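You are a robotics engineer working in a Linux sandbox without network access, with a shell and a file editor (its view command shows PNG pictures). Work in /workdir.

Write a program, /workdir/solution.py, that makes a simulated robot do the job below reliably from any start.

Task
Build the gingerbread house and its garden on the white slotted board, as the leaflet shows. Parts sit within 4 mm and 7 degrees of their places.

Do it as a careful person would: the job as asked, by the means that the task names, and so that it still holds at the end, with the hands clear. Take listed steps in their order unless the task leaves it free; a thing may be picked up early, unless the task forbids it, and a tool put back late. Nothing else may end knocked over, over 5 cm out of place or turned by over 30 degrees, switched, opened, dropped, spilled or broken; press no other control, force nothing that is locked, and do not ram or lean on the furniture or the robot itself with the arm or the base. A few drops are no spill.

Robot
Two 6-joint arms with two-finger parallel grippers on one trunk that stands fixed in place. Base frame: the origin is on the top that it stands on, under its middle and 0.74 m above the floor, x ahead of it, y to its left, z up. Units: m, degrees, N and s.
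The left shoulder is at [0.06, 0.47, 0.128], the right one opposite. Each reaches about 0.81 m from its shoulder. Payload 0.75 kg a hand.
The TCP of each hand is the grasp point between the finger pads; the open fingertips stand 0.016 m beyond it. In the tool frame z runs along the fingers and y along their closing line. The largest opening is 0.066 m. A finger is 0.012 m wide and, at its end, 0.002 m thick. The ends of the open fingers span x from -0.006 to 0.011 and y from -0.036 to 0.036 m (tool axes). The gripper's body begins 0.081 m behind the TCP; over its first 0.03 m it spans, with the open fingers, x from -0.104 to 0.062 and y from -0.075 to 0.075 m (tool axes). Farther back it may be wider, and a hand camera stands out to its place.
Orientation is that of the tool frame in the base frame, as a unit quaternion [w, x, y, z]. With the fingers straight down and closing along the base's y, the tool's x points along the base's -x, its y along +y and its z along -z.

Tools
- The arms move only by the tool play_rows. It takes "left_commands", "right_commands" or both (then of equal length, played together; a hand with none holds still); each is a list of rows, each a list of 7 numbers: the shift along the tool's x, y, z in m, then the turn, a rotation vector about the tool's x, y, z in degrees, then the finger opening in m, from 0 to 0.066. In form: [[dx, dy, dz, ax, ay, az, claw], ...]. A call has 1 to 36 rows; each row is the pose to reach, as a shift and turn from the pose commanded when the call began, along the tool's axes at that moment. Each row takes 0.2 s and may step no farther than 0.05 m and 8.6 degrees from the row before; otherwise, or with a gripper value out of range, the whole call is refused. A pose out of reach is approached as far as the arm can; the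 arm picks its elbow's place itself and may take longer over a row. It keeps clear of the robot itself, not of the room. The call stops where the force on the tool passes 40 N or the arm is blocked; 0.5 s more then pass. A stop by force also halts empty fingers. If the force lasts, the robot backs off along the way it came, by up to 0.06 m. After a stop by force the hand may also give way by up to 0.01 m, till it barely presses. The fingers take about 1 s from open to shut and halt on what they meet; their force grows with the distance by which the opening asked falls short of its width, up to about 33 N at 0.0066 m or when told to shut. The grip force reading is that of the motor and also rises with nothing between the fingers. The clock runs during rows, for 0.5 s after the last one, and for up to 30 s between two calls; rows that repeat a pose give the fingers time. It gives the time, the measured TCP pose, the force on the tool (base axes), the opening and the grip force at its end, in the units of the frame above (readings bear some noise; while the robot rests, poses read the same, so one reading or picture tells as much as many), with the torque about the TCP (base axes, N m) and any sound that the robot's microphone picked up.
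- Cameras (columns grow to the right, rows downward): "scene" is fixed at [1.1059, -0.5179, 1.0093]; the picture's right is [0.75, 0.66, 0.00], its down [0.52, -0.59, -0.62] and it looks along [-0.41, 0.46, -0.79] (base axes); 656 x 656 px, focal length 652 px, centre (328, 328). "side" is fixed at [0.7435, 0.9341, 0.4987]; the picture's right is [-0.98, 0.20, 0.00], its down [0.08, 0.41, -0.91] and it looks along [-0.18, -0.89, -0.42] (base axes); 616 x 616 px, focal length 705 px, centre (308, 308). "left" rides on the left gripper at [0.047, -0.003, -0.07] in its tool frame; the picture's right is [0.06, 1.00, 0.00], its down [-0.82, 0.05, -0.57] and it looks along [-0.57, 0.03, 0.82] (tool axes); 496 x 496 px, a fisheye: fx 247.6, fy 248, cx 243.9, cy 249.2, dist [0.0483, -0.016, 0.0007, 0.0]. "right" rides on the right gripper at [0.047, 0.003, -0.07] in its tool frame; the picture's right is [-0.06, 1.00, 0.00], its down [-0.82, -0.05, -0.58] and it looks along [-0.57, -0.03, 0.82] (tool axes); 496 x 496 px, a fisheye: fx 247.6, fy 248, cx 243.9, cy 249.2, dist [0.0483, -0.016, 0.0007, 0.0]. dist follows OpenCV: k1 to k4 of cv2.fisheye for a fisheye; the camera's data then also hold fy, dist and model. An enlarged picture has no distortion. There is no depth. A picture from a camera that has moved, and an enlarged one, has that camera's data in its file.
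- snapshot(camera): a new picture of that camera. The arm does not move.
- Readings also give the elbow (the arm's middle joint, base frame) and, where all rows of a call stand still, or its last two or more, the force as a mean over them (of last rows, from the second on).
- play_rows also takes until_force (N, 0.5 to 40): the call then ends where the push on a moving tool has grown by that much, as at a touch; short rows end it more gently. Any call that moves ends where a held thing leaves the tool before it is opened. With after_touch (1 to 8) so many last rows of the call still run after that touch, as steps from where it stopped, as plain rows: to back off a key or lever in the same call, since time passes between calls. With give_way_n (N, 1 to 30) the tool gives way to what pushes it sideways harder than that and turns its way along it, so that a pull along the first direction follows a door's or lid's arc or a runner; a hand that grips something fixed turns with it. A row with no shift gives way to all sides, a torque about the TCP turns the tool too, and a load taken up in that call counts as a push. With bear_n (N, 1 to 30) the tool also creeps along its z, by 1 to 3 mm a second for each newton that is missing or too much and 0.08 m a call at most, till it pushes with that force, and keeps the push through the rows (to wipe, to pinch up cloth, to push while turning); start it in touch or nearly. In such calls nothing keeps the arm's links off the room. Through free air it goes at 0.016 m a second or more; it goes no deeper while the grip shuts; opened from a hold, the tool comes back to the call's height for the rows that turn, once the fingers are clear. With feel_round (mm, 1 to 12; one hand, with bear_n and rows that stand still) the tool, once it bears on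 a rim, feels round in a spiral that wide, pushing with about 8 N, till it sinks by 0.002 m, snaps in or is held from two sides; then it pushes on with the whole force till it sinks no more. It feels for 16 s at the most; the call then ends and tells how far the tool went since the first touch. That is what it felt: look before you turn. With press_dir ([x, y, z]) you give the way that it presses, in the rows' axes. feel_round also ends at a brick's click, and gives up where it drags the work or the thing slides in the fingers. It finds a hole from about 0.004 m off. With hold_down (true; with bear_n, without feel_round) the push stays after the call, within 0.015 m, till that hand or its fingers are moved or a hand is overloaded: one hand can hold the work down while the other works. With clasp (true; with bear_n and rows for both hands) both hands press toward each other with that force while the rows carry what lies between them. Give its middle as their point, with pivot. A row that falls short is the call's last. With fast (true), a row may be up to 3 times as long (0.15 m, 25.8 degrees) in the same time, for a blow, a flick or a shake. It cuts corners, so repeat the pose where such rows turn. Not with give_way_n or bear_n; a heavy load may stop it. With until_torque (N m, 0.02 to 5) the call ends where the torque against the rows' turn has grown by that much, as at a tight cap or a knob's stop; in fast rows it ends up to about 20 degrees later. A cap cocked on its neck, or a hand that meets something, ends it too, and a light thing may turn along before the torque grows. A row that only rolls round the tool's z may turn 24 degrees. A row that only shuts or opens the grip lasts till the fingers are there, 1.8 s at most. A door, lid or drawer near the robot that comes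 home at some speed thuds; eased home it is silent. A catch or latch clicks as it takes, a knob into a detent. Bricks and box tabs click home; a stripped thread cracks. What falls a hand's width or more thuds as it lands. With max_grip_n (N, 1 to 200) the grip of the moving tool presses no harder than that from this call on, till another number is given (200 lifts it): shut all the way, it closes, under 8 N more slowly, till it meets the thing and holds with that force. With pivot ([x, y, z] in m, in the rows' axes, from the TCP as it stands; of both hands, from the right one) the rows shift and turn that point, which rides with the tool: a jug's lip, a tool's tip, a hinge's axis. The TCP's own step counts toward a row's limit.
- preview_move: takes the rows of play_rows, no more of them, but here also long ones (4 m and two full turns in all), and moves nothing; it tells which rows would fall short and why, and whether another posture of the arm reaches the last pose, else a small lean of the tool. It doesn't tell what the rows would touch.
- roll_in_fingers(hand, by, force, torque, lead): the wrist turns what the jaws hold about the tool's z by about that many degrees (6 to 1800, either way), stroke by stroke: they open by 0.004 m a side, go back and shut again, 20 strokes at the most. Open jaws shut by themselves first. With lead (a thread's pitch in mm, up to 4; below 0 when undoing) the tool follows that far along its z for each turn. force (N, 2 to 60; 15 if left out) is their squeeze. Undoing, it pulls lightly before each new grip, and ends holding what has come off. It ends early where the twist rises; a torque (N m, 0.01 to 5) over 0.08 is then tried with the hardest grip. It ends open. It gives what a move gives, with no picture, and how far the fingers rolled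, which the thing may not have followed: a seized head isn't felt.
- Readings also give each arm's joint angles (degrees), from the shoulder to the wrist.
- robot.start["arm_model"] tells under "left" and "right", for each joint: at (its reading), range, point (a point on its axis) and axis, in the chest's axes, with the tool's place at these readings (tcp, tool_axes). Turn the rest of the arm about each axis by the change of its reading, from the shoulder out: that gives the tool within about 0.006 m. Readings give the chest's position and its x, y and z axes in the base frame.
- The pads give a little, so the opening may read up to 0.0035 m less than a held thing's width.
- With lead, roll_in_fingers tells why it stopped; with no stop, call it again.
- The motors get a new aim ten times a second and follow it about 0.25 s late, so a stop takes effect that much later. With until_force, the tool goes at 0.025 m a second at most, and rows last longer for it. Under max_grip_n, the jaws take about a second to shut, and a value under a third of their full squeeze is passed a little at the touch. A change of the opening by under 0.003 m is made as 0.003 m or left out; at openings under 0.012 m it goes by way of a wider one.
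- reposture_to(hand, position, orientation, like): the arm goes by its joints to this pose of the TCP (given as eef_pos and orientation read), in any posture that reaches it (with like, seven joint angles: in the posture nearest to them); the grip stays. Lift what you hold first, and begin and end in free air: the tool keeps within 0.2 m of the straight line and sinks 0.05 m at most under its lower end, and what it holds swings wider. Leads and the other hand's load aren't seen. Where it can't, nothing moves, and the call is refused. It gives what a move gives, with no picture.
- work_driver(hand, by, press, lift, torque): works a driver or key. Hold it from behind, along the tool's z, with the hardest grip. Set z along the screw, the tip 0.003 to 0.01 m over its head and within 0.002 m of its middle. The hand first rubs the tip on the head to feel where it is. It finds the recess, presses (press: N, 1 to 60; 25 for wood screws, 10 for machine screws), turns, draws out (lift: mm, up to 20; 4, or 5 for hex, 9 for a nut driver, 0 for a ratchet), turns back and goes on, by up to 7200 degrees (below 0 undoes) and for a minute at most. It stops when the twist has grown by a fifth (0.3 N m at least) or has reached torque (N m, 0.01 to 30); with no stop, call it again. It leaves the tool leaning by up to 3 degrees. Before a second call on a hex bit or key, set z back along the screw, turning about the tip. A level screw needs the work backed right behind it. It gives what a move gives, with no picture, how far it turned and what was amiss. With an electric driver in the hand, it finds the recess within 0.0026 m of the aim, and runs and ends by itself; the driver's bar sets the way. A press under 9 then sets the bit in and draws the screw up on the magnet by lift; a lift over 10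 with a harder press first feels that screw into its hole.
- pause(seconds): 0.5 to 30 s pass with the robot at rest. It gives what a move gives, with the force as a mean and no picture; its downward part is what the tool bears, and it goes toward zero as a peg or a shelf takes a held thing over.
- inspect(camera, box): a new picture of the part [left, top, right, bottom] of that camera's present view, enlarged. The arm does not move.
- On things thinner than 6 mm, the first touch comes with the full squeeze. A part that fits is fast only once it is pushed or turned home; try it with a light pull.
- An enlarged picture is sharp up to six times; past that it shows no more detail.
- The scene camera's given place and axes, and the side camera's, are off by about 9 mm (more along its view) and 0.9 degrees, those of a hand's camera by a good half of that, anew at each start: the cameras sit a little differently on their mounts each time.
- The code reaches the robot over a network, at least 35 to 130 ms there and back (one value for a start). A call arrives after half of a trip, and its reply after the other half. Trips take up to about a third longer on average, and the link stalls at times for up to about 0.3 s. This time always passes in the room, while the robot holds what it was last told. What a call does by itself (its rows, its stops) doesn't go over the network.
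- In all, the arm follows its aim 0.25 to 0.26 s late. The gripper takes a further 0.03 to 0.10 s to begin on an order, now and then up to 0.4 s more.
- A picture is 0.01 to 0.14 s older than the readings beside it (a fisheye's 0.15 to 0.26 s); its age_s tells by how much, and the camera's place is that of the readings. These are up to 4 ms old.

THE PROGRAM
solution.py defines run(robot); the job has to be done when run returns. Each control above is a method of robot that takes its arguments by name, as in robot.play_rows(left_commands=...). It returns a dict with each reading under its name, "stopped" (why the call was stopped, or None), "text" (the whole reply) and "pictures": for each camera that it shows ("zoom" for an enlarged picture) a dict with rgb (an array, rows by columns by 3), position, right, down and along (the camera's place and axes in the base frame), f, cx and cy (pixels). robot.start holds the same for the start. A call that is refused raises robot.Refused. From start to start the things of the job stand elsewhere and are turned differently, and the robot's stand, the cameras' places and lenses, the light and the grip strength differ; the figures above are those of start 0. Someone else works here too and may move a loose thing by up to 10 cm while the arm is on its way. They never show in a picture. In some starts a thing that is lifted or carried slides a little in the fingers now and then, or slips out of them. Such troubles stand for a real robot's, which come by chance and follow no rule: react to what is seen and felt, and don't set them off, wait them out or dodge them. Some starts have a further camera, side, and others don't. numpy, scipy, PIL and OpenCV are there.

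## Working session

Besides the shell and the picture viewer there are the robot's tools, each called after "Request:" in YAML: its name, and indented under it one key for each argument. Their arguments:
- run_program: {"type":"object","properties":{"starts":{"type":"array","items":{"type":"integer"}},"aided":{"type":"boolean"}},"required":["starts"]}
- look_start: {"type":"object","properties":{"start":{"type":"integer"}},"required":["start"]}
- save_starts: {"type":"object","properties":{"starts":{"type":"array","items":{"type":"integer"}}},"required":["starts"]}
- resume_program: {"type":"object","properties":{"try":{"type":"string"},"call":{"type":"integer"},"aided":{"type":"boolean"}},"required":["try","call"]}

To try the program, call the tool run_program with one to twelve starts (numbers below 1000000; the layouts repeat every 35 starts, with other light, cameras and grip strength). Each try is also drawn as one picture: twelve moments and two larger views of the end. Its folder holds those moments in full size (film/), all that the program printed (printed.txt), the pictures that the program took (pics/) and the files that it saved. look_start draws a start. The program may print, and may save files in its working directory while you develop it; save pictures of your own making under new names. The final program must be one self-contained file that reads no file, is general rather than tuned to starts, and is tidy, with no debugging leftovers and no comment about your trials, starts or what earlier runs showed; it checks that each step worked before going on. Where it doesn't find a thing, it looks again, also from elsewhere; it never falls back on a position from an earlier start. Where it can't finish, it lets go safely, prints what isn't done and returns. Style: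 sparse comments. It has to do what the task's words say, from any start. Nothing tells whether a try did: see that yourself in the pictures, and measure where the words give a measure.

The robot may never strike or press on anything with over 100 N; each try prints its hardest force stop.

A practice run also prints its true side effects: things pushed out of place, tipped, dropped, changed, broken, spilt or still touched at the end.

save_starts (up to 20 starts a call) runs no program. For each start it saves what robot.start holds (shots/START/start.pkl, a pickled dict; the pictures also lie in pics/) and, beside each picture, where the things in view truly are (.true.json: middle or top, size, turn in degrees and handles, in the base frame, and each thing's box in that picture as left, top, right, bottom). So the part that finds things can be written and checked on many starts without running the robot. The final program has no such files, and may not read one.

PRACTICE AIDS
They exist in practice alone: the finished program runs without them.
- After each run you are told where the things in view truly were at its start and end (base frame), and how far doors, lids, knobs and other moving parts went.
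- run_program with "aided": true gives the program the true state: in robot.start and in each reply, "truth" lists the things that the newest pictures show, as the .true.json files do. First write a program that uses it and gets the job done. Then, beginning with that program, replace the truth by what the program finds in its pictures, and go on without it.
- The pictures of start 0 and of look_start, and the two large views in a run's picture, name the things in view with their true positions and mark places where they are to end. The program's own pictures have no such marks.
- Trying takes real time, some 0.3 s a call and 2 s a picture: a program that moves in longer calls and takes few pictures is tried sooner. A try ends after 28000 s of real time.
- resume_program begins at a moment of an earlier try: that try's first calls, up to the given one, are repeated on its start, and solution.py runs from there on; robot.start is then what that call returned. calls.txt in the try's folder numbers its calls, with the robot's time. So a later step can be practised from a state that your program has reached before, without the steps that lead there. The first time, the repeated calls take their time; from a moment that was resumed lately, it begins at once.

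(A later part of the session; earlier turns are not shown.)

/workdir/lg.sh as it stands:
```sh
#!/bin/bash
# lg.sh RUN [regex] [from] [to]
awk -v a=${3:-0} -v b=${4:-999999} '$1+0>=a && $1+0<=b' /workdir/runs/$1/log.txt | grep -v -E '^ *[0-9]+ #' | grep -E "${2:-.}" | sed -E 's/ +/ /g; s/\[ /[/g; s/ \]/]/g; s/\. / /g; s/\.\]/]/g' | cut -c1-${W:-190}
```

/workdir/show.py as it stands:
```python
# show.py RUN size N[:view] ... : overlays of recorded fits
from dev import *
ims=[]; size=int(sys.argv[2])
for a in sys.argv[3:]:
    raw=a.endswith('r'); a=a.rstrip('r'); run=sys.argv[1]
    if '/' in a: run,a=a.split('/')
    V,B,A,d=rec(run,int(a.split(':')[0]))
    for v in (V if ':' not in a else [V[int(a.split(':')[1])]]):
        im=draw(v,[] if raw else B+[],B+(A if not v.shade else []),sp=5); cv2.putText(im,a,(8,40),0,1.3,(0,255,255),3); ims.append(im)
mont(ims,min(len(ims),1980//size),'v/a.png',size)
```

```bash
cd /workdir && python3 show.py 037_start259 490 65:0 65:1 69:1 69:2 69:3 69:3r 69:1r 69:2r 76:0r 85:0r 97:0r 99:0r; grep -v '#D$' src/h_push.py | sed -n '38,220p'
```

```text
    return [np.array(column) for column in zip(*rows)]


class Pusher(Hands):
    """Slides the bases over the table with a fingertip."""

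    def strokes(self, base, goal, widest):
        """Straight pushes that bring the base near the goal, best first: cost, contact frame on the base, stroke."""
        half, rows = base.shape.high, []
        far = norm(goal[:2, 3] - base.T[:2, 3])
        for k, along, slant, length in itertools.product(range(4), np.linspace(-.7, .7, 15), range(-widest, widest + 1, 3), (.85, 1, 1.15)):
            frame = turn(2, k * np.pi / 2) @ shift(-half[k % 2], along * half[1 - k % 2])
            stroke = (base.T @ frame @ turn(2, rad(slant)))[:2, 0] * max(far, 15) * length
            if stroke @ (goal[:2, 3] - base.T[:2, 3]) > 0:
                rows.append((abs(slant) / 10, frame, stroke))
        costs, frames, strokes = map(np.array, zip(*rows))
        poses = slid(base, (base.T @ frames)[:, :2, 3], strokes)
        costs = costs + miss(poses[:, -1], goal)
        fixed, chosen = self.named('leaflet', *[k for k in BASES if k != base.kind]), []

        def gap(T):
            return min(clearance(base.shape, T, fixed, 8, table=False))

        need = min(gap(base.T[None]) - 3, 4)
        for i in np.argsort(costs)[:600]:
            if costs[i] < miss(base.T, goal) - 3 and all(norm(frames[i, :2, 3] - c[1][:2, 3]) > 5 for c in chosen) and gap(poses[i]) > need:
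                chosen.append((costs[i], frames[i], strokes[i]))
                if len(chosen) == 9:
                    break
        return chosen

    def plan_push(self, base, goal):
        tools, costs, firm = nudges(base.shape.high[2])
        riders = self.riders(base)
        if base.kind == 'board' and any(b.kind == 'roof' for b in riders):
            # The fingers' narrow edges make the board judder more than a finger's back, and judder shifts the roofs.
            costs = costs + 4 * (np.abs(tools[:, 1, 1]) > np.abs(tools[:, 1, 0]))
        bases = [b for b in self.named(*BASES) if b is not base]
        best = (np.inf,)
        options = [(*s, costs + np.where(firm == (widest > 3), 0, np.inf)) for widest in (24, 3) for s in self.strokes(base, goal, widest)]
        for cost, frame, stroke, costs in options:
            for arm in self.arms.values():
                T = base.T @ frame @ shift(-2) @ tools
                ways = [T @ shift(z=-55)] + [shift(*stroke * k) @ T for k in (0, .35, .7, 1)] + [shift(*stroke, 45) @ T]
                q = arm.joints(np.stack(ways, 1))
                total = cost / 5 + costs + self.whim(len(costs)) + strain(q).max(1) + 20 * (np.ptp(q[..., 5], axis=1) > 3)
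                order = np.argsort(total)[:40]
                order = order[total[order] < best[0]]
                if not len(order):
                    continue
                near = room(arm, q[order, :2].reshape(-1, 6), [b for b in riders if b is not base], 0, 12, table=False).reshape(-1, 2).min(1)
                rest = room(arm, q[order].reshape(-1, 6), self.others(*riders, *bases), 0, 12, table=False).reshape(-1, 6).min(1)
                squeeze = room(arm, q[order, :2].reshape(-1, 6), bases, 0, 12, table=False).reshape(-1, 2).min(1)
                free = np.minimum(near, rest)
                total = total[order] + np.where((free < 3) | (squeeze < -2.5), np.inf, ((12 - free) / 5) ** 2 + ((12 - squeeze) / 5) ** 2)
                if total.min() < best[0]:
                    i = total.argmin()
                    best = total[i], arm, frame, tools[order[i]], stroke, max(1 + squeeze[i] / 2, 2)
        return best

    def push(self, base, arm, frame, tool, stroke, standoff):
        def start(gap):
            return base.T @ frame @ shift(-gap) @ tool

        def behind(far):
            return apply(T, PAD) + far * way - apply(arm.tool.T, PAD)

        self.give_way(arm)
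        self.travel(arm, arm.joints(start(standoff) @ shift(z=-55)), 0)
        for gap in standoff + np.array([0, 4, -2]):
            arm.move(start(gap) @ shift(z=-35))
            if not self.verify([self.glance(arm)]).sound:
                raise Interrupted('the %s is not to be seen' % base.kind)
            T = start(gap)
            arm.move(T @ shift(z=-20), T @ shift(z=-15), pace=7)
            arm.move(T, pace=5, touching=True)
            if apply(arm.tool.T, PAD)[2] < apply(T, PAD)[2] + 4:
                break
        else:
            arm.move(T @ shift(z=-35))
            raise Interrupted('the fingertip does not get down beside the %s' % base.kind)
        T, way, lead = start(0), np.r_[unit(stroke), 0], np.zeros(3)
        try:
            arm.move(T, pace=4, touching=True, force=4 * way - 1.5 * UP)
            # The soft arm trails and rises under the load, so each leg is led by what the last one left.
            for far in (min(norm(stroke), 25), norm(stroke), norm(stroke)):
                if behind(far) @ way > 3:
                    arm.move(shift(*far * way + lead) @ T, pace=9, touching=True, force=8 * way - 2.5 * UP)
                    lead = np.clip(lead + behind(far), (-14, -14, -5), (14, 14, 0))
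        finally:
            base.T = slid(base, (base.T @ frame)[None, :2, 3], -behind(0)[None, :2])[0, -1]
            base.doubt(5, 5, 0, 0, 0, 2.5)
            arm.relax()
            T = shift(*-4 * way) @ arm.tool.T
            arm.move(T, shift(z=20) @ T, shift(z=45) @ T @ shift(z=-10))
            for _ in range(2):
                fit = self.observe([self.glance(arm), self.overview()], base)
                if fit.sound and fit.share(*self.riders(base)) > .55:
                    break
                base.doubt(20, 20, 0, 0, 0, 8)

    def passing(self, base, start, end):
        """The loose parts on the table, each with its clearances from the base and its load on the way between these poses."""
        way = np.array([blend(start, end, k) for k in np.linspace(0, 1, 16)]) @ inv(base.T)
        return [(part, np.min([clearance(b.shape, way @ b.T, [part], 30, table=False) for b in self.riders(base)], 0))
                for part in self.things if part.parent is None and part.kind not in BASES + ('leaflet',)]

    def stow(self, part):
        """Puts a part on its rack, or else on the table, where it is out of the way and can be taken anew."""
        garden = [kind for kind, _ in STEPS].index(part.kind) in GARDEN
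        rack = self.named('garden rack' if garden else 'house rack')[0]
        arm = next((a for a in self.arms.values() if a.held is part), self.arms['left' if garden else 'right'])
        self.give_way(arm)
        if part.kind in TAB:
            seats = np.array(self.seats(rack, part.kind))
            if not len(seats):
                raise Interrupted('there is no room for the %s on its rack' % part.kind)
            self.fetch(arm, part, rack, seats)
            return self.fit_in(arm, rack, seats)
        if not garden:
            seats = np.array([at(x, y, RACK_TOP, a) for x in range(20, 121, 10) for y in range(-120, 121, 10) for a in range(0, 180, 30)])
            free = clearance(part.shape, rack.T @ seats, self.others(part, rack), 25, table=False)
            overhang = (np.abs(apply(seats, part.shape.corners)[..., :2]) - rack.shape.high[:2]).max((1, 2))
            merit = np.where(free > 5, free - .3 * np.maximum(overhang, 0), -np.inf)
            seats = seats[np.argsort(-merit)[:min(120, np.isfinite(merit).sum()):3]]
            if len(seats) and (arm.held or self.plan(arm, part, rack.T @ seats)[0] < 15):
                self.fetch(arm, part, rack, seats)
                return self.lay(arm, rack, seats)
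        if arm.held:
            return self.lay(arm, self.table, self.resting_places(arm, part))
        self.set_aside(arm, part, self.detour(arm, part))

    def slide(self, base, goal, within):
        """Clears the way and pushes the base to the goal."""
        for _ in range(7):
            if miss(base.T, goal) < within:
                return
            far = norm(goal[:2, 3] - base.T[:2, 3])
            ahead = [part for part, free in self.passing(base, base.T, goal)
                     if free.min() < min(14, free[0] - 4) or free.min() < 4 and not part.shape.ball]
            for part in dict.fromkeys([arm.held for arm in self.arms.values() if arm.held] + ahead):
                self.stow(part)
            for count in range(int(far / 220) + 1, int(far / 60) + 2):
                cost, *push = self.plan_push(base, blend(base.T, goal, 1 / count))
                if cost < 12:
                    break
            if cost == np.inf:
                return
            start = base.T
            self.push(base, *push)
            stirred = [part for part, free in self.passing(base, start, base.T) if free.min() < 4]
            stirred += [part for part in self.named(*LOLLIPOPS) if part.parent is base and part.T[2, 2] < .9]
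            for part in stirred:
                self.lose(part)
            self.hunt(stirred)
```

View /workdir/v/a.png

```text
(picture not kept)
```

```bash
cd /workdir && grep -v '#D$' src/e_plan.py | sed -n '1,200p'; cat dev.py | head -60
```

```text
# ---------------------------------------------------------------- keeping clear

def clearance(shape, poses, others, cap, table=True):
    """The least distance, up to cap, between a shape at each of these poses and the others or the table."""
    least = np.minimum(apply(poses, shape.corners)[..., 2].min(1), cap) if table else np.full(len(poses), float(cap))
    for other in others:
        rel = inv(other.T) @ poses
        near = np.flatnonzero(other.shape.distance(apply(rel, shape.centre[None])[:, 0]) < shape.radius + cap)
        if len(near):
            reach = shape.distance(apply(inv(rel[near]), other.shape.centre[None])[:, 0])
            near = near[reach < other.shape.radius + cap]
        if len(near):
            least[near] = np.min([least[near], other.shape.distance(apply(rel[near], shape.cloud)).min(1),
                                  shape.distance(apply(inv(rel[near]), other.shape.cloud)).min(1)], 0)
    return least


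def room(arm, q, others, opening, cap, load=None, table=True):
    """The clearance of the arm and its load at each posture, beyond what its coarser parts need anyway."""
    upper, fore, tool = arm.poses(q)
    items = [(f, tool @ shift(y=s * opening / 2), 0) for f, s in zip(FINGERS, (1, -1))]
    items += [(shape, tool, 3) for shape in PALM] + [(LINKS[0], upper, 10), (LINKS[1], fore, 10)]
    items += [(load.shape, tool @ load.rel, 0)] if load else []
    return np.min([clearance(shape, poses, others, cap + need, table) - need for shape, poses, need in items], 0)


def raised(arm, q, height):
    """The posture with the tool that much higher, drawn towards the shoulder as far as need be."""
    T = arm.poses(q)[2]
    inward = unit((arm.base[:3, 3] - T[:3, 3]) * [1, 1, 0])
    options = arm.joints(np.array([shift(*(inward * d + UP * height)) @ T for d in (0, 25, 50, 80, 120)]))
    options[:, 5] = np.clip(q[5] + wrap(options[:, 5] - q[5]), LOWEST[5] + .01, HIGHEST[5] - .01)
    cost = np.minimum(strain(options), 99) + np.arange(5) * .7
    return options[cost.argmin()] if cost.min() < 99 else q - [0, height / 500, 0, 0, 0, 0]


def route(arm, goal, others, opening):
    """Postures that lead to the goal well clear of everything."""
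    def backed(q):
        p = arm.joints(arm.poses(q)[2] @ shift(z=-35))
        return p if np.isfinite(strain(p)) and abs(p[5] - q[5]) < 1 else q

    def ways():
        for first, last in (([arm.q], [goal]), ([arm.q, backed(arm.q)], [backed(goal), goal])):
            yield first + last
            ends = first[-1], last[0]
            heights = [arm.poses(q)[2][2, 3] for q in ends]
            for top in (0, 35, 70, 110, 160, 220):
                a, b = (raised(arm, q, max(heights) + top - z) for q, z in zip(ends, heights))
                yield first + [a, b] + last
            yield first + [a, np.r_[a[0], b[1:]], b] + last
            yield first + [a, np.r_[b[0], a[1:]], b] + last

    best = (-np.inf, None)
    for way in ways():
        q = np.vstack([arm.q, arm.timed(way, 14.)])
        free = room(arm, q, others, opening, 22, arm.held)
        gone = np.r_[0, np.cumsum(norm(np.diff(arm.poses(q)[2][:, :3, 3], axis=0), axis=1))]
        need = np.minimum(20, np.minimum(free[0] - 2 + .2 * gone, free[-1] - 2 + .2 * (gone[-1] - gone)))
        if np.all(free > np.minimum(need - 1, 1)):
            best = max(best, ((free - need).min(), way), key=lambda b: b[0])
        if best[0] >= 0:
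            break
    if best[1] is None:
        raise Interrupted('no free way')
    return best[1]


# ---------------------------------------------------------------- grasps

def pinch(point, frame, tilt):
    """The tool with its pads at a point: it closes along the frame's y and leans about that axis."""
    return shift(*point) @ frame @ turn(1, rad(tilt)) @ DOWN @ shift(*-PAD)


def symmetries(kind):
    return turn(2, rad(np.arange(0, 360, 15 if kind in LOLLIPOPS else 180)))


@functools.lru_cache(None)
def grasps(kind):
    """The ways to hold a thing: the tool's poses in its frame, the widths gripped and the costs."""
    shape, rows, one, across = SHAPES[kind], [], np.eye(4), turn(2, rad(90))
    if kind in LOLLIPOPS:
        for t, a, b, depth in itertools.product(range(10, 121, 10), (0, -22, 22, -42, 42, -62, 62), (0, 180), (2, -2, -5)):
            tool = pinch((0, 0, STICK), one, t) @ about(PAD, turn(2, rad(a + b))) @ shift(z=depth)
            # The stick must not hide behind the ball from the hand's camera.
            shown = np.degrees(np.arccos(-tool[2, :3] @ SIGHT))
            cost = (t / 60) ** 2 + (a / 25) ** 2 + (max(42 - shown, 0) / 10) ** 2 + (max(shown - 75, 0) / 40) ** 2
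            if shown > 28 and (t > 50 or depth == 2 and abs(a) < 50):
                rows.append((tool, 2 * BALL, cost + (2 - depth) ** 2 / 2.5))
    elif kind == 'roof':
        rows = [(pinch((0, 0, 15), turn(2, rad(a)), t), 22, (t / 35) ** 2)
                for a in range(0, 180, 15) for t in range(-50, 51, 10)]
    elif kind == 'chimney':
        rows = [(pinch((0, 0, z), F, t), 23, (t / 60) ** 2 + abs(z - 21) / 6)
                for F in (one, across) for z in (18, 21, 24) for t in range(-150, 151, 10)]
        rows += [(pinch((0, 0, 16.5), turn(0, rad(a)), t), 33, 10) for a in (90, -90) for t in range(0, 180, 10)]
    elif kind == 'door':
        rows = [(pinch((0, y, z), across, t), 28, (t / 45) ** 2 + abs(y) / 3 + abs(z - 38) / 12)
                for y in (-1.5, 0, 1.5) for z in (32, 38, 42) for t in range(-60, 61, 6)]
    else:
        ring = np.array([(x, 0, z) for x, z in arc(1, 0, 0, 345)])
        liked = min(shape.high[2] - 14, 50)
        places = (-17, 17) if kind == 'pointed tree' else range(-42, 43, 6)
        for x, z in itertools.product(places, np.arange(shape.high[2] - 6, 22, -5)):
            cover = np.mean(shape.distance(np.vstack([ring * r + (x, 0, z) for r in (2, 4, 6)])) < 0)
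            rows += [(pinch((x, 0, z), one, t), 8, (t / 35) ** 2 + (x / 16) ** 2 + ((z - liked) / 20) ** 2 + 8 * (1 - cover))
                     for t in range(-50, 51, 10) if cover > .7]
    return [np.array(column) for column in zip(*rows)]


def astray(part, T):
    """How far a part's middle is from where it would be at this pose, and by what angle it is turned from it."""
    if part.shape.ball:
        return norm(apply(part.T, part.shape.ball[0]) - apply(T, part.shape.ball[0])), np.arccos(part.T[:3, 2] @ T[:3, 2] * .9999) / 2
    trace = np.trace(inv(T) @ part.T @ symmetries(part.kind), axis1=1, axis2=2).max()
    return norm(part.centre - apply(T, part.shape.centre)), np.arccos(min(trace / 2 - 1, 1))


def gape(width):
    return np.minimum(np.maximum(width + 12, 26), 66)


EXTREMES = np.array(box(5, 14, (15,)) + box((-14, 26), 75, (-73,)) + box((-104, 66), 10, (-90,)) + box(30, 30, (-215,)))


class Stance:
    """The cost of having the hand on a part with each grasp at each of some poses; clearance is checked on demand."""

    def __init__(self, arm, kind, poses, others, lift=40, wanted=True):
        self.arm, self.others, self.lift = arm, others, lift
        self.tools, self.widths, _ = grasps(kind)
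        self.poses = (poses[:, None] @ symmetries(kind)).reshape(-1, 4, 4)
        self.cost = np.full((len(self.tools), len(self.poses)), np.inf)
        lowest = functools.reduce(np.minimum, (self.tools @ np.r_[p, 1] @ self.poses[:, 2].T for p in EXTREMES))
        pairs = np.argwhere((lowest > 1.5) & np.reshape(wanted, (-1, 1)))
        for chunk in np.array_split(pairs, len(pairs) // 3000 + 1):
            q = self.postures(*chunk.T)
            self.cost[tuple(chunk.T)] = strain(q).max(1) + 20 * (np.ptp(q[..., 5], axis=1) > 3)
        self.unchecked, self.bias = np.isfinite(self.cost), 0.

    def postures(self, rows, columns):
        T = self.poses[columns] @ self.tools[rows]
        return self.arm.joints(np.stack([T, T @ shift(z=-18), T @ shift(z=-45), shift(z=self.lift) @ T], 1))

    def check(self, rows, columns, haste=.12):
        """Adds the cost of narrowness to these entries and tells if the first had it already. The rest grow dearer."""
        fresh = self.unchecked[rows, columns]
        for width in np.unique(self.widths[rows[fresh]]):
            i = fresh & (self.widths[rows] == width)
            q = self.postures(rows[i], columns[i])[:, :3]
            free = room(self.arm, q.reshape(-1, 6), self.others, gape(width), 9).reshape(-1, 3).min(1)
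            self.cost[rows[i], columns[i]] += np.where(free < 1, np.inf, ((9 - free) / 3.5) ** 2) - self.bias
        self.unchecked[rows, columns] = False
        self.cost += haste * self.unchecked
        self.bias += haste
        return not fresh[0]

    def by_grasp(self):
        for _ in range(16):
            self.check(np.arange(len(self.cost)), self.cost.argmin(1))
        return np.where(self.unchecked, np.inf, self.cost).min(1)

    def by_pose(self, costs, count):
        """For each of the given poses, the least cost of taking the part there."""
        for _ in range(12):
            total = (self.cost.T + costs).reshape(count, -1)
            self.check(*np.divmod(total.argmin(1) + np.arange(count) * total.shape[1], len(costs))[::-1])
        return (np.where(self.unchecked, np.inf, self.cost).T + costs).reshape(count, -1).min(1)


def choose(costs, *stances):
    """The grasp that suits all these stances best: its cost, its index, and the pose chosen in each."""
    for _ in range(150):
        total = costs + sum(s.cost.min(1) for s in stances)
        rows = np.argsort(total)[:min(24, np.isfinite(total).sum())]
        if not len(rows):
            break
        if all([s.check(rows, s.cost[rows].argmin(1), .05) for s in stances]):
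            return (total[rows[0]], rows[0], *[s.cost[rows[0]].argmin() for s in stances])
    return (np.inf,) + (0,) * (1 + len(stances))
import os
os.environ['OMP_NUM_THREADS']=os.environ['OPENBLAS_NUM_THREADS']='1'
import glob,json,pickle,time,sys
_src=''.join(open(f).read() for f in sorted(glob.glob('/workdir/src/[a-y]_*.py')))+open('/workdir/src/z_debug.txt').read()
open('/workdir/all.py','w').write(_src)
exec(compile(_src,'/workdir/all.py','exec'))
_LOG['f']=sys.stdout; _LOG['save']=False
from mont import mont
from truth import truth
def load(f):
    p=json.load(open(f[:-4]+'.json')); p['rgb']=cv2.imread(f)[...,::-1].copy(); return p
def start(s): return pickle.load(open(f'/workdir/shots/{s}/start.pkl','rb'))
def true_world(s):
    T=truth(s); b=[t for t in T if 'board' in t['name']][0]
    board=Body('board',at(b['centre'][0]*1e3,b['centre'][1]*1e3,0,b['yaw'])); B=[board]
    for rack,(k1,k2) in (('house rack',('door','ridge')),('garden rack',('notched tree','pointed tree'))):
        P=[np.array([t for t in T if k in t['name']][0]['centre'][:2])*1e3 for k in (k1,k2)]
        Q=[dict(RACK_SEATS[rack])[k][:2,3] for k in (k1,k2)]
        yaw=np.arctan2(*(P[1]-P[0])[::-1])-np.arctan2(*(Q[1]-Q[0])[::-1]); R=turn(2,yaw)
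        c=(P[0]+P[1])/2-R[:2,:2]@(Q[0]+Q[1])/2
        r=Body(rack,shift(*c)@R); B.append(r)
        B+=[Body(k,r.T@S,r) for k,S in RACK_SEATS[rack] if k in TAB]
    return B
def rpose(r,h):
    q=r[h+'_orientation']; T=shift(*np.array(r[h+'_eef_pos'])*1e3); T[:3,:3]=Rotation.from_quat([*q[1:],q[0]]).as_matrix(); return T
_s=start(0); camera_pose_rel=inv(rpose(_s,'right'))@camera_pose(_s['pictures']['right'])
def rec(run,n):
    d=pickle.load(open(glob.glob(f'/workdir/runs/{run}*/rec%03d.pkl'%n)[0],'rb')); V=[]
    for v in d['views']:
        p=dict(rgb=cv2.imdecode(v['jpg'],1)[...,::-1],f=v['f'][0],fy=v['f'][1],cx=v['c'][0]+.5,cy=v['c'][1]+.5,dist=v['dist'],model='fisheye' if v['dist'] is not None else None)
        S=[Body('arm',T,None,(FINGERS+PALM+LINKS)[i]) for T,i,m in v.get('shade',())]
        for b,x in zip(S,v.get('shade',())): b.margin=x[2]
        if 'shade' not in v and v['dist'] is not None: S=[Body('arm',v['T']@inv(camera_pose_rel)@shift(y=s*33),None,f) for s,f in zip((1,-1),FINGERS)]
        V.append(View(p,Body('camera',v['T']),S))
    B=[Body(k,T) for k,T in d['things']]; A=[]
    for T,w,*_ in d['arms'].values():
        A+=[Body('finger',T@shift(y=s*w/2),None,f) for s,f in zip((1,-1),FINGERS)]+[Body('palm',T,None,p) for p in PALM[1:]]
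    return V,B,A,d
```

```bash
cd /workdir && W=170 ./lg.sh 037_start259 . 1388 1465; echo; for r in runs/032_* runs/037_*; do b=$(basename $r); echo -n "$b "; W=400 ./lg.sh $b 'FETCH chimney|RESULT chimney|\| chimney' | grep -B1 -E 'RESULT chimney' | grep -o -E 'chimney [0-9.]+/[0-9]+' | tr '\n' ' '; W=400 ./lg.sh $b 'FETCH chimney' | tail -1; done; echo; for r in runs/032_* runs/037_*; do b=$(basename $r); W=400 ./lg.sh $b 'RESULT wall|\| wall' | grep -B2 -E 'RESULT wall' | grep -o -E 'wall [0-9.]+/[0-9]+' | tr '\n' ' '; echo; done; cat x9.py simall.sh; sed -n 1,200p src/z_debug.txt | grep -n -A22 'def restore'
```

```text
1388 RIDGE (356, array([-0.1, -0.5, -0.1])) (173, array([-1.1, 2.9, 3.8])) (101, array([2.8, 2.8, 3.8])) (217, array([1.6, 2.7, -3.9])) (156, array([-0.4, 2.9, -3.8]))
1388 CHECKPOINT step7 call 371 cpu 97 mem ['278772', '242380'] robot t 680.30
1388 FETCH chimney 1.98 inf [0 0 21] tilt 20.00
1399 observe hs share 0.95 771 | chimney 0.80/158 [-1 -0.8 -0 0.6 1.5 0] rec 62
1402 gripped 21.80 32.90 [-1 -0.7 -0.9 -0.2 0.1 -0.1]
1421 observe hs share 0.83 1808 ground 0.84 wider 1 20 3 | chimney 0.62/180 [-1.2 -2.4 -0.3 -0.6 0.8 -0.8] rec 63
1421 sides [np.float64(73.19232177734375), np.float64(89.09190368652344)]
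1434 observe hs share 0.85 1586 | chimney 0.83/84 [0.3 1.3 0.7 4.3 0.2 -0.2] rec 64
1434 sides [np.float64(50.869293212890625), np.float64(44.802364349365234)]
1438 above [0 0] [-1.41 0.72 15.6] [0.1 0.1 0.1]
1440 above [0 0] [-0.5 -0.86 17.38] [-0.3 -0 -0.3]
1442 touched [0.21 -0.01 5.96] [0.8, -0.1, 1.7]
1445 pressed -4 [-1.35 -0.35 -1.11] [6.6, 2.7, 10.5]
1463 observe hs share 0.70 1654 ground 0.69 wider 1 1 3 | chimney 0.33/126 [-1.2 1.9 -1 -1.5 -1.6 0.6] rec 65
1463 RESULT chimney [-1.2 1.9 -1 -1.5 -1.6 0.6] 1
1463 CHECKPOINT step8 call 395 cpu 105 mem ['278772', '242392'] robot t 725.00

032_start235 chimney 0.92/187 1418 FETCH chimney 4.79 inf [0 0 21] tilt 40.00
032_start236 chimney 0.90/200 1304 FETCH chimney 1.49 inf [0 0 21] tilt 0.00
032_start237 032_start239 chimney 0.87/197 1389 FETCH chimney 5.43 inf [0 0 24] tilt 80.00
032_start240 chimney 0.77/188 1411 FETCH chimney 1.49 inf [0 0 21] tilt 0.00
032_start243 032_start246 chimney 0.93/190 1286 FETCH chimney 1.49 inf [0 0 21] tilt 0.00
032_start258 chimney 0.61/192 1065 FETCH chimney 1.49 inf [0 0 21] tilt 0.00
032_start266 chimney 0.81/151 1429 FETCH chimney 4.64 inf [0 0 24] tilt 40.00
032_start276 chimney 0.75/203 1132 FETCH chimney 4.79 inf [0 0 21] tilt 70.00
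032_start279 032_start280 chimney 0.83/188 1174 FETCH chimney 1.99 inf [0 0 21] tilt 20.00
037_start254 chimney 0.69/186 1423 FETCH chimney 1.49 inf [0 0 21] tilt 0.00
037_start255 chimney 0.71/98 1155 FETCH chimney 1.83 inf [0 0 21] tilt 20.00
037_start256 chimney 0.87/188  985 FETCH chimney 1.49 inf [0 0 21] tilt 0.00
037_start257 chimney 0.94/199 1209 FETCH chimney 1.49 inf [0 0 21] tilt 0.00
037_start259 chimney 0.33/126 1388 FETCH chimney 1.98 inf [0 0 21] tilt 20.00
037_start260 chimney 0.76/197 1539 FETCH chimney 1.70 inf [0 0 24] tilt 0.00
037_start261 chimney 0.85/153 1640 FETCH chimney 1.49 inf [0 0 21] tilt 0.00
037_start262  520 FETCH chimney 1.61 inf [0 0 21] tilt 10.00
037_start263 chimney 0.95/204 1661 FETCH chimney 2.79 inf [0 0 21] tilt 60.00
037_start293 chimney 0.79/197 1056 FETCH chimney 1.49 inf [0 0 21] tilt 0.00

wall 0.84/209 wall 0.97/193 wall 0.92/203 wall 0.97/192 
wall 0.92/230 wall 0.97/209 wall 0.93/223 wall 0.97/208 

wall 0.91/221 wall 0.98/204 wall 0.90/214 wall 0.97/201 
wall 0.95/163 wall 0.95/166 wall 0.92/165 wall 0.96/163 
wall 0.96/236 wall 0.96/190 wall 0.87/208 wall 0.91/185 
wall 0.95/233 wall 0.97/205 wall 0.90/230 wall 0.96/206 
wall 0.95/198 wall 0.95/135 wall 0.96/197 wall 0.87/146 
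wall 0.89/176 wall 0.97/185 wall 0.91/178 wall 0.97/181 
wall 0.94/236 wall 0.96/194 wall 0.96/197 wall 0.94/194 

wall 0.95/200 wall 0.94/186 wall 0.96/212 wall 0.97/189 
wall 0.84/187 wall 0.95/152 wall 0.91/199 wall 0.93/179 
wall 0.96/129 wall 0.96/122 wall 0.88/141 wall 0.83/138 
wall 0.94/166 wall 0.96/168 wall 0.89/169 wall 0.96/171 
wall 0.92/185 wall 0.95/201 wall 0.94/185 wall 0.96/200 
wall 0.90/205 wall 0.92/190 wall 0.86/165 wall 0.94/167 
wall 0.86/235 wall 0.96/167 wall 0.85/236 wall 0.89/171 
wall 0.91/200 wall 0.89/152 wall 0.72/214 wall 0.58/187 wall 0.49/229 wall 0.47/194 
wall 0.93/211 wall 0.95/171 wall 0.88/211 wall 0.97/169 
wall 0.91/176 wall 0.98/187 wall 0.94/181 wall 0.95/196 
wall 0.97/241 wall 0.97/201 wall 0.94/237 wall 0.96/216 
_LOG.update(limit=6, row=4, budget=6000)


def run(robot):
    try:
        robot = Counter(robot)
        job = restore(robot, '/workdir/runs/032_start243/cp_step5.pkl')
        arm, board, seat = job.arms['right'], job.named('board')[0], STEPS[6][1]
        part = [p for p in job.named('roof') if p not in job.built.values()][0]
        job.fetch(arm, part, board, seat[None])
        seat = job.destination(arm, board, seat[None])
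        off = shift(0, 21, 0) @ seat
        job.hover(arm, lambda: board.T @ off @ shift(z=20))
        arm.carry(board.T @ off @ shift(z=6), board.T @ off @ shift(z=1), pace=4, touching=True)
        arm.relax(); part.attach(board); arm.held = None; arm.grip(40)
        arm.move(arm.tool.T @ shift(z=-18), arm.tool.T @ shift(z=-45))
        part.rel = seat
        log('LAID ASKEW')
        job.recover(Interrupted('x'))
        job.build(arm, range(7))
        job.report()
    except Exception:
        log(traceback.format_exc()); print(traceback.format_exc()[-200:])
#!/bin/bash
# simall.sh cp... : dry runs, two at a time
printf '%s\n' "$@" | xargs -P2 -I{} sh -c 'python3 sim.py {} > v/sim_$(echo {} | tr "/" "_").txt 2>&1'
for a in "$@"; do grep -h -E "${G:-=====|rows|Error|Interrupted:|Awkward:|Failed:|TOUCH|ASIDE|FETCH.*(lolli|chim)|bench}" v/sim_$(echo $a | tr "/" "_").txt | sed -E 's/ +/ /g; s/ lollipop//; s/\. / /g; s/\[ /[/g' | cut -c1-110; done
88:def restore(robot, path):
89-    class U(pickle.Unpickler):
90-        def persistent_load(self, i):
91-            return robot if i[0] == 'robot' else globals()[i[1]] if i[0] == 'class' else (list(SHAPES.values()) + FINGERS + PALM + LINKS)[i[1]]
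92-    robot.n, state = U(open(path, 'rb')).load()
93-    job = Job.__new__(Job); lens = state.pop('lens'); job.__dict__.update(state)
94-    job.whole = View(dict(rgb=np.zeros((*lens['size'][::-1], 3)), **lens), job.scene)
95-    return job
```

```bash
cd /workdir && python3 show.py 037_start259 640 62:0 62:1 63:0 63:1 64:0 64:1 && cp v/a.png v/b.png; sed -n '/^def propose/,/^# ---/p' src/c_find.py | grep -v '#D$'; sed -n '/^def rests/,/^class Evidence/p' src/c_find.py
```

```text
def propose(kind, views, known, count=3):
    """Poses in which a thing of this kind would explain the pictures, best first, each with its quality."""
    shape, rng = SHAPES[kind], np.random.default_rng(0)
    large = kind in BASES + ('leaflet',)
    evidence = [Evidence(view, known) for view in views]
    middle = shape.ball[0] if shape.ball else shape.centre
    key, radius = shape.ball[:0:-1] if shape.ball else (shape.pieces[0][1], shape.radius * .5)
    skins = [shape.skin(n) for n in (120, 700)]
    for k, T in RACK_SEATS.get(kind, ()):
        if k in TAB:
            skins = [np.vstack([s, np.c_[apply(T, t[:, :3]), t[:, 3:6] @ T[:3, :3].T, t[:, 6:]]])
                     for s, t in zip(skins, (SHAPES[k].skin(14), SHAPES[k].skin(50)))]
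    solid = [b for b in known if b.kind in SHAPES]

    def merit(poses, skin, lawful=True):
        score, area = sum(e.score(poses, skin) for e in evidence)
        if lawful and not large:
            score = score - area * np.minimum(.04 * np.maximum(np.abs(gaps(shape, poses, solid)) - 1.5, 0), .6)
        return score, score / (area + 1)

    attitudes = np.array([turn(2, a) @ R for R in rests(kind) for a in rad(np.arange(0, 360, 12))])
    offsets = apply(attitudes, middle[None])[:, 0]
    heights = offsets[:, 2] - apply(attitudes, shape.corners)[..., 2].min(1)
    levels, stray = ([0, 5, 14, 20, 28], 0) if shape.ball else ([0] * 60, .45) if large else ([0, 14, 20] * 5, .4)
    seeds, spots = [], []
    for e in evidence:
        for u in e.peaks(key, radius, 3):
            spot = e.view.on_plane(u, 20)
            if any(norm(spot - s) < .6 * radius for s in spots):
                continue
            spots.append(spot)
            poses = np.tile(attitudes, (len(levels), 1, 1))
            z = np.add.outer(levels, heights).reshape(-1, 1)
            poses[:, :3, 3] = e.view.on_plane(u[None], z) - np.tile(offsets, (len(levels), 1))
            poses[:, :2, 3] += rng.standard_normal((len(poses), 2)) * radius * stray
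            rough = np.concatenate([merit(some, skins[0], False)[0] for some in np.array_split(poses, len(poses) // 200 + 1)])
            poses = poses[np.argsort(-rough)[:120]]
            score = merit(poses, skins[1])[0]
            for _ in range(4 if large else 2):
                seeds.append((score.max(), poses[score.argmax()]))
                score[np.sum(poses[:, :3, :3] * seeds[-1][1][:3, :3], (1, 2)) > 2.6] = -np.inf
    found = []
    for _, T in sorted(seeds, key=lambda s: -s[0])[:2 * count + 2]:
        width = np.array([radius * .2, radius * .2, 3 * (not large), .1 * (not large), .1 * (not large), .15])
        for k in range(7):
            v = rng.standard_normal((50, 6)) * width * .68 ** k
            v[0] = 0
            c = apply(T, middle)
            moves = np.tile(np.eye(4), (len(v), 1, 1))
            moves[:, :3, :3] = Rotation.from_rotvec(v[:, 3:]).as_matrix()
            moves[:, :3, 3] = c + v[:, :3] - moves[:, :3, :3] @ c
            score, quality = merit(moves @ T, skins[1])
            T = moves[score.argmax()] @ T
        found.append((score.max(), quality[score.argmax()], T))
    return [(T, quality) for _, quality, T in sorted(found, key=lambda f: -f[0])[:count]]
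def rests(kind):
    """The attitudes in which a thing may be found."""
    if kind in TAB:
        return [np.eye(4), turn(0, rad(90))]
    if kind in LOLLIPOPS:
        return [turn(1, rad(a)) for a in (0, 25, 45, 60, 72, 81, 90, 100, 115, 135)]
    if kind == 'chimney':
        return [np.eye(4), turn(0, rad(90)), turn(1, rad(90)), turn(0, np.pi)]
    return [np.eye(4), turn(0, rad(140)), turn(1, rad(160))] if kind == 'roof' else [np.eye(4)]


def gaps(shape, poses, others):
    """Clearance between a shape at each of these poses and the other bodies or the table."""
    p = apply(poses, shape.cloud[::1 + len(shape.cloud) // 60])
    least = apply(poses, shape.corners)[..., 2].min(1)
    centres = apply(poses, shape.centre[None])[:, 0]
    for other in others:
        near = other.distance(centres) < shape.radius + 5
        if near.any():
            least[near] = np.minimum(least[near], other.distance(p[near]).min(1))
    return least


class Evidence:
```

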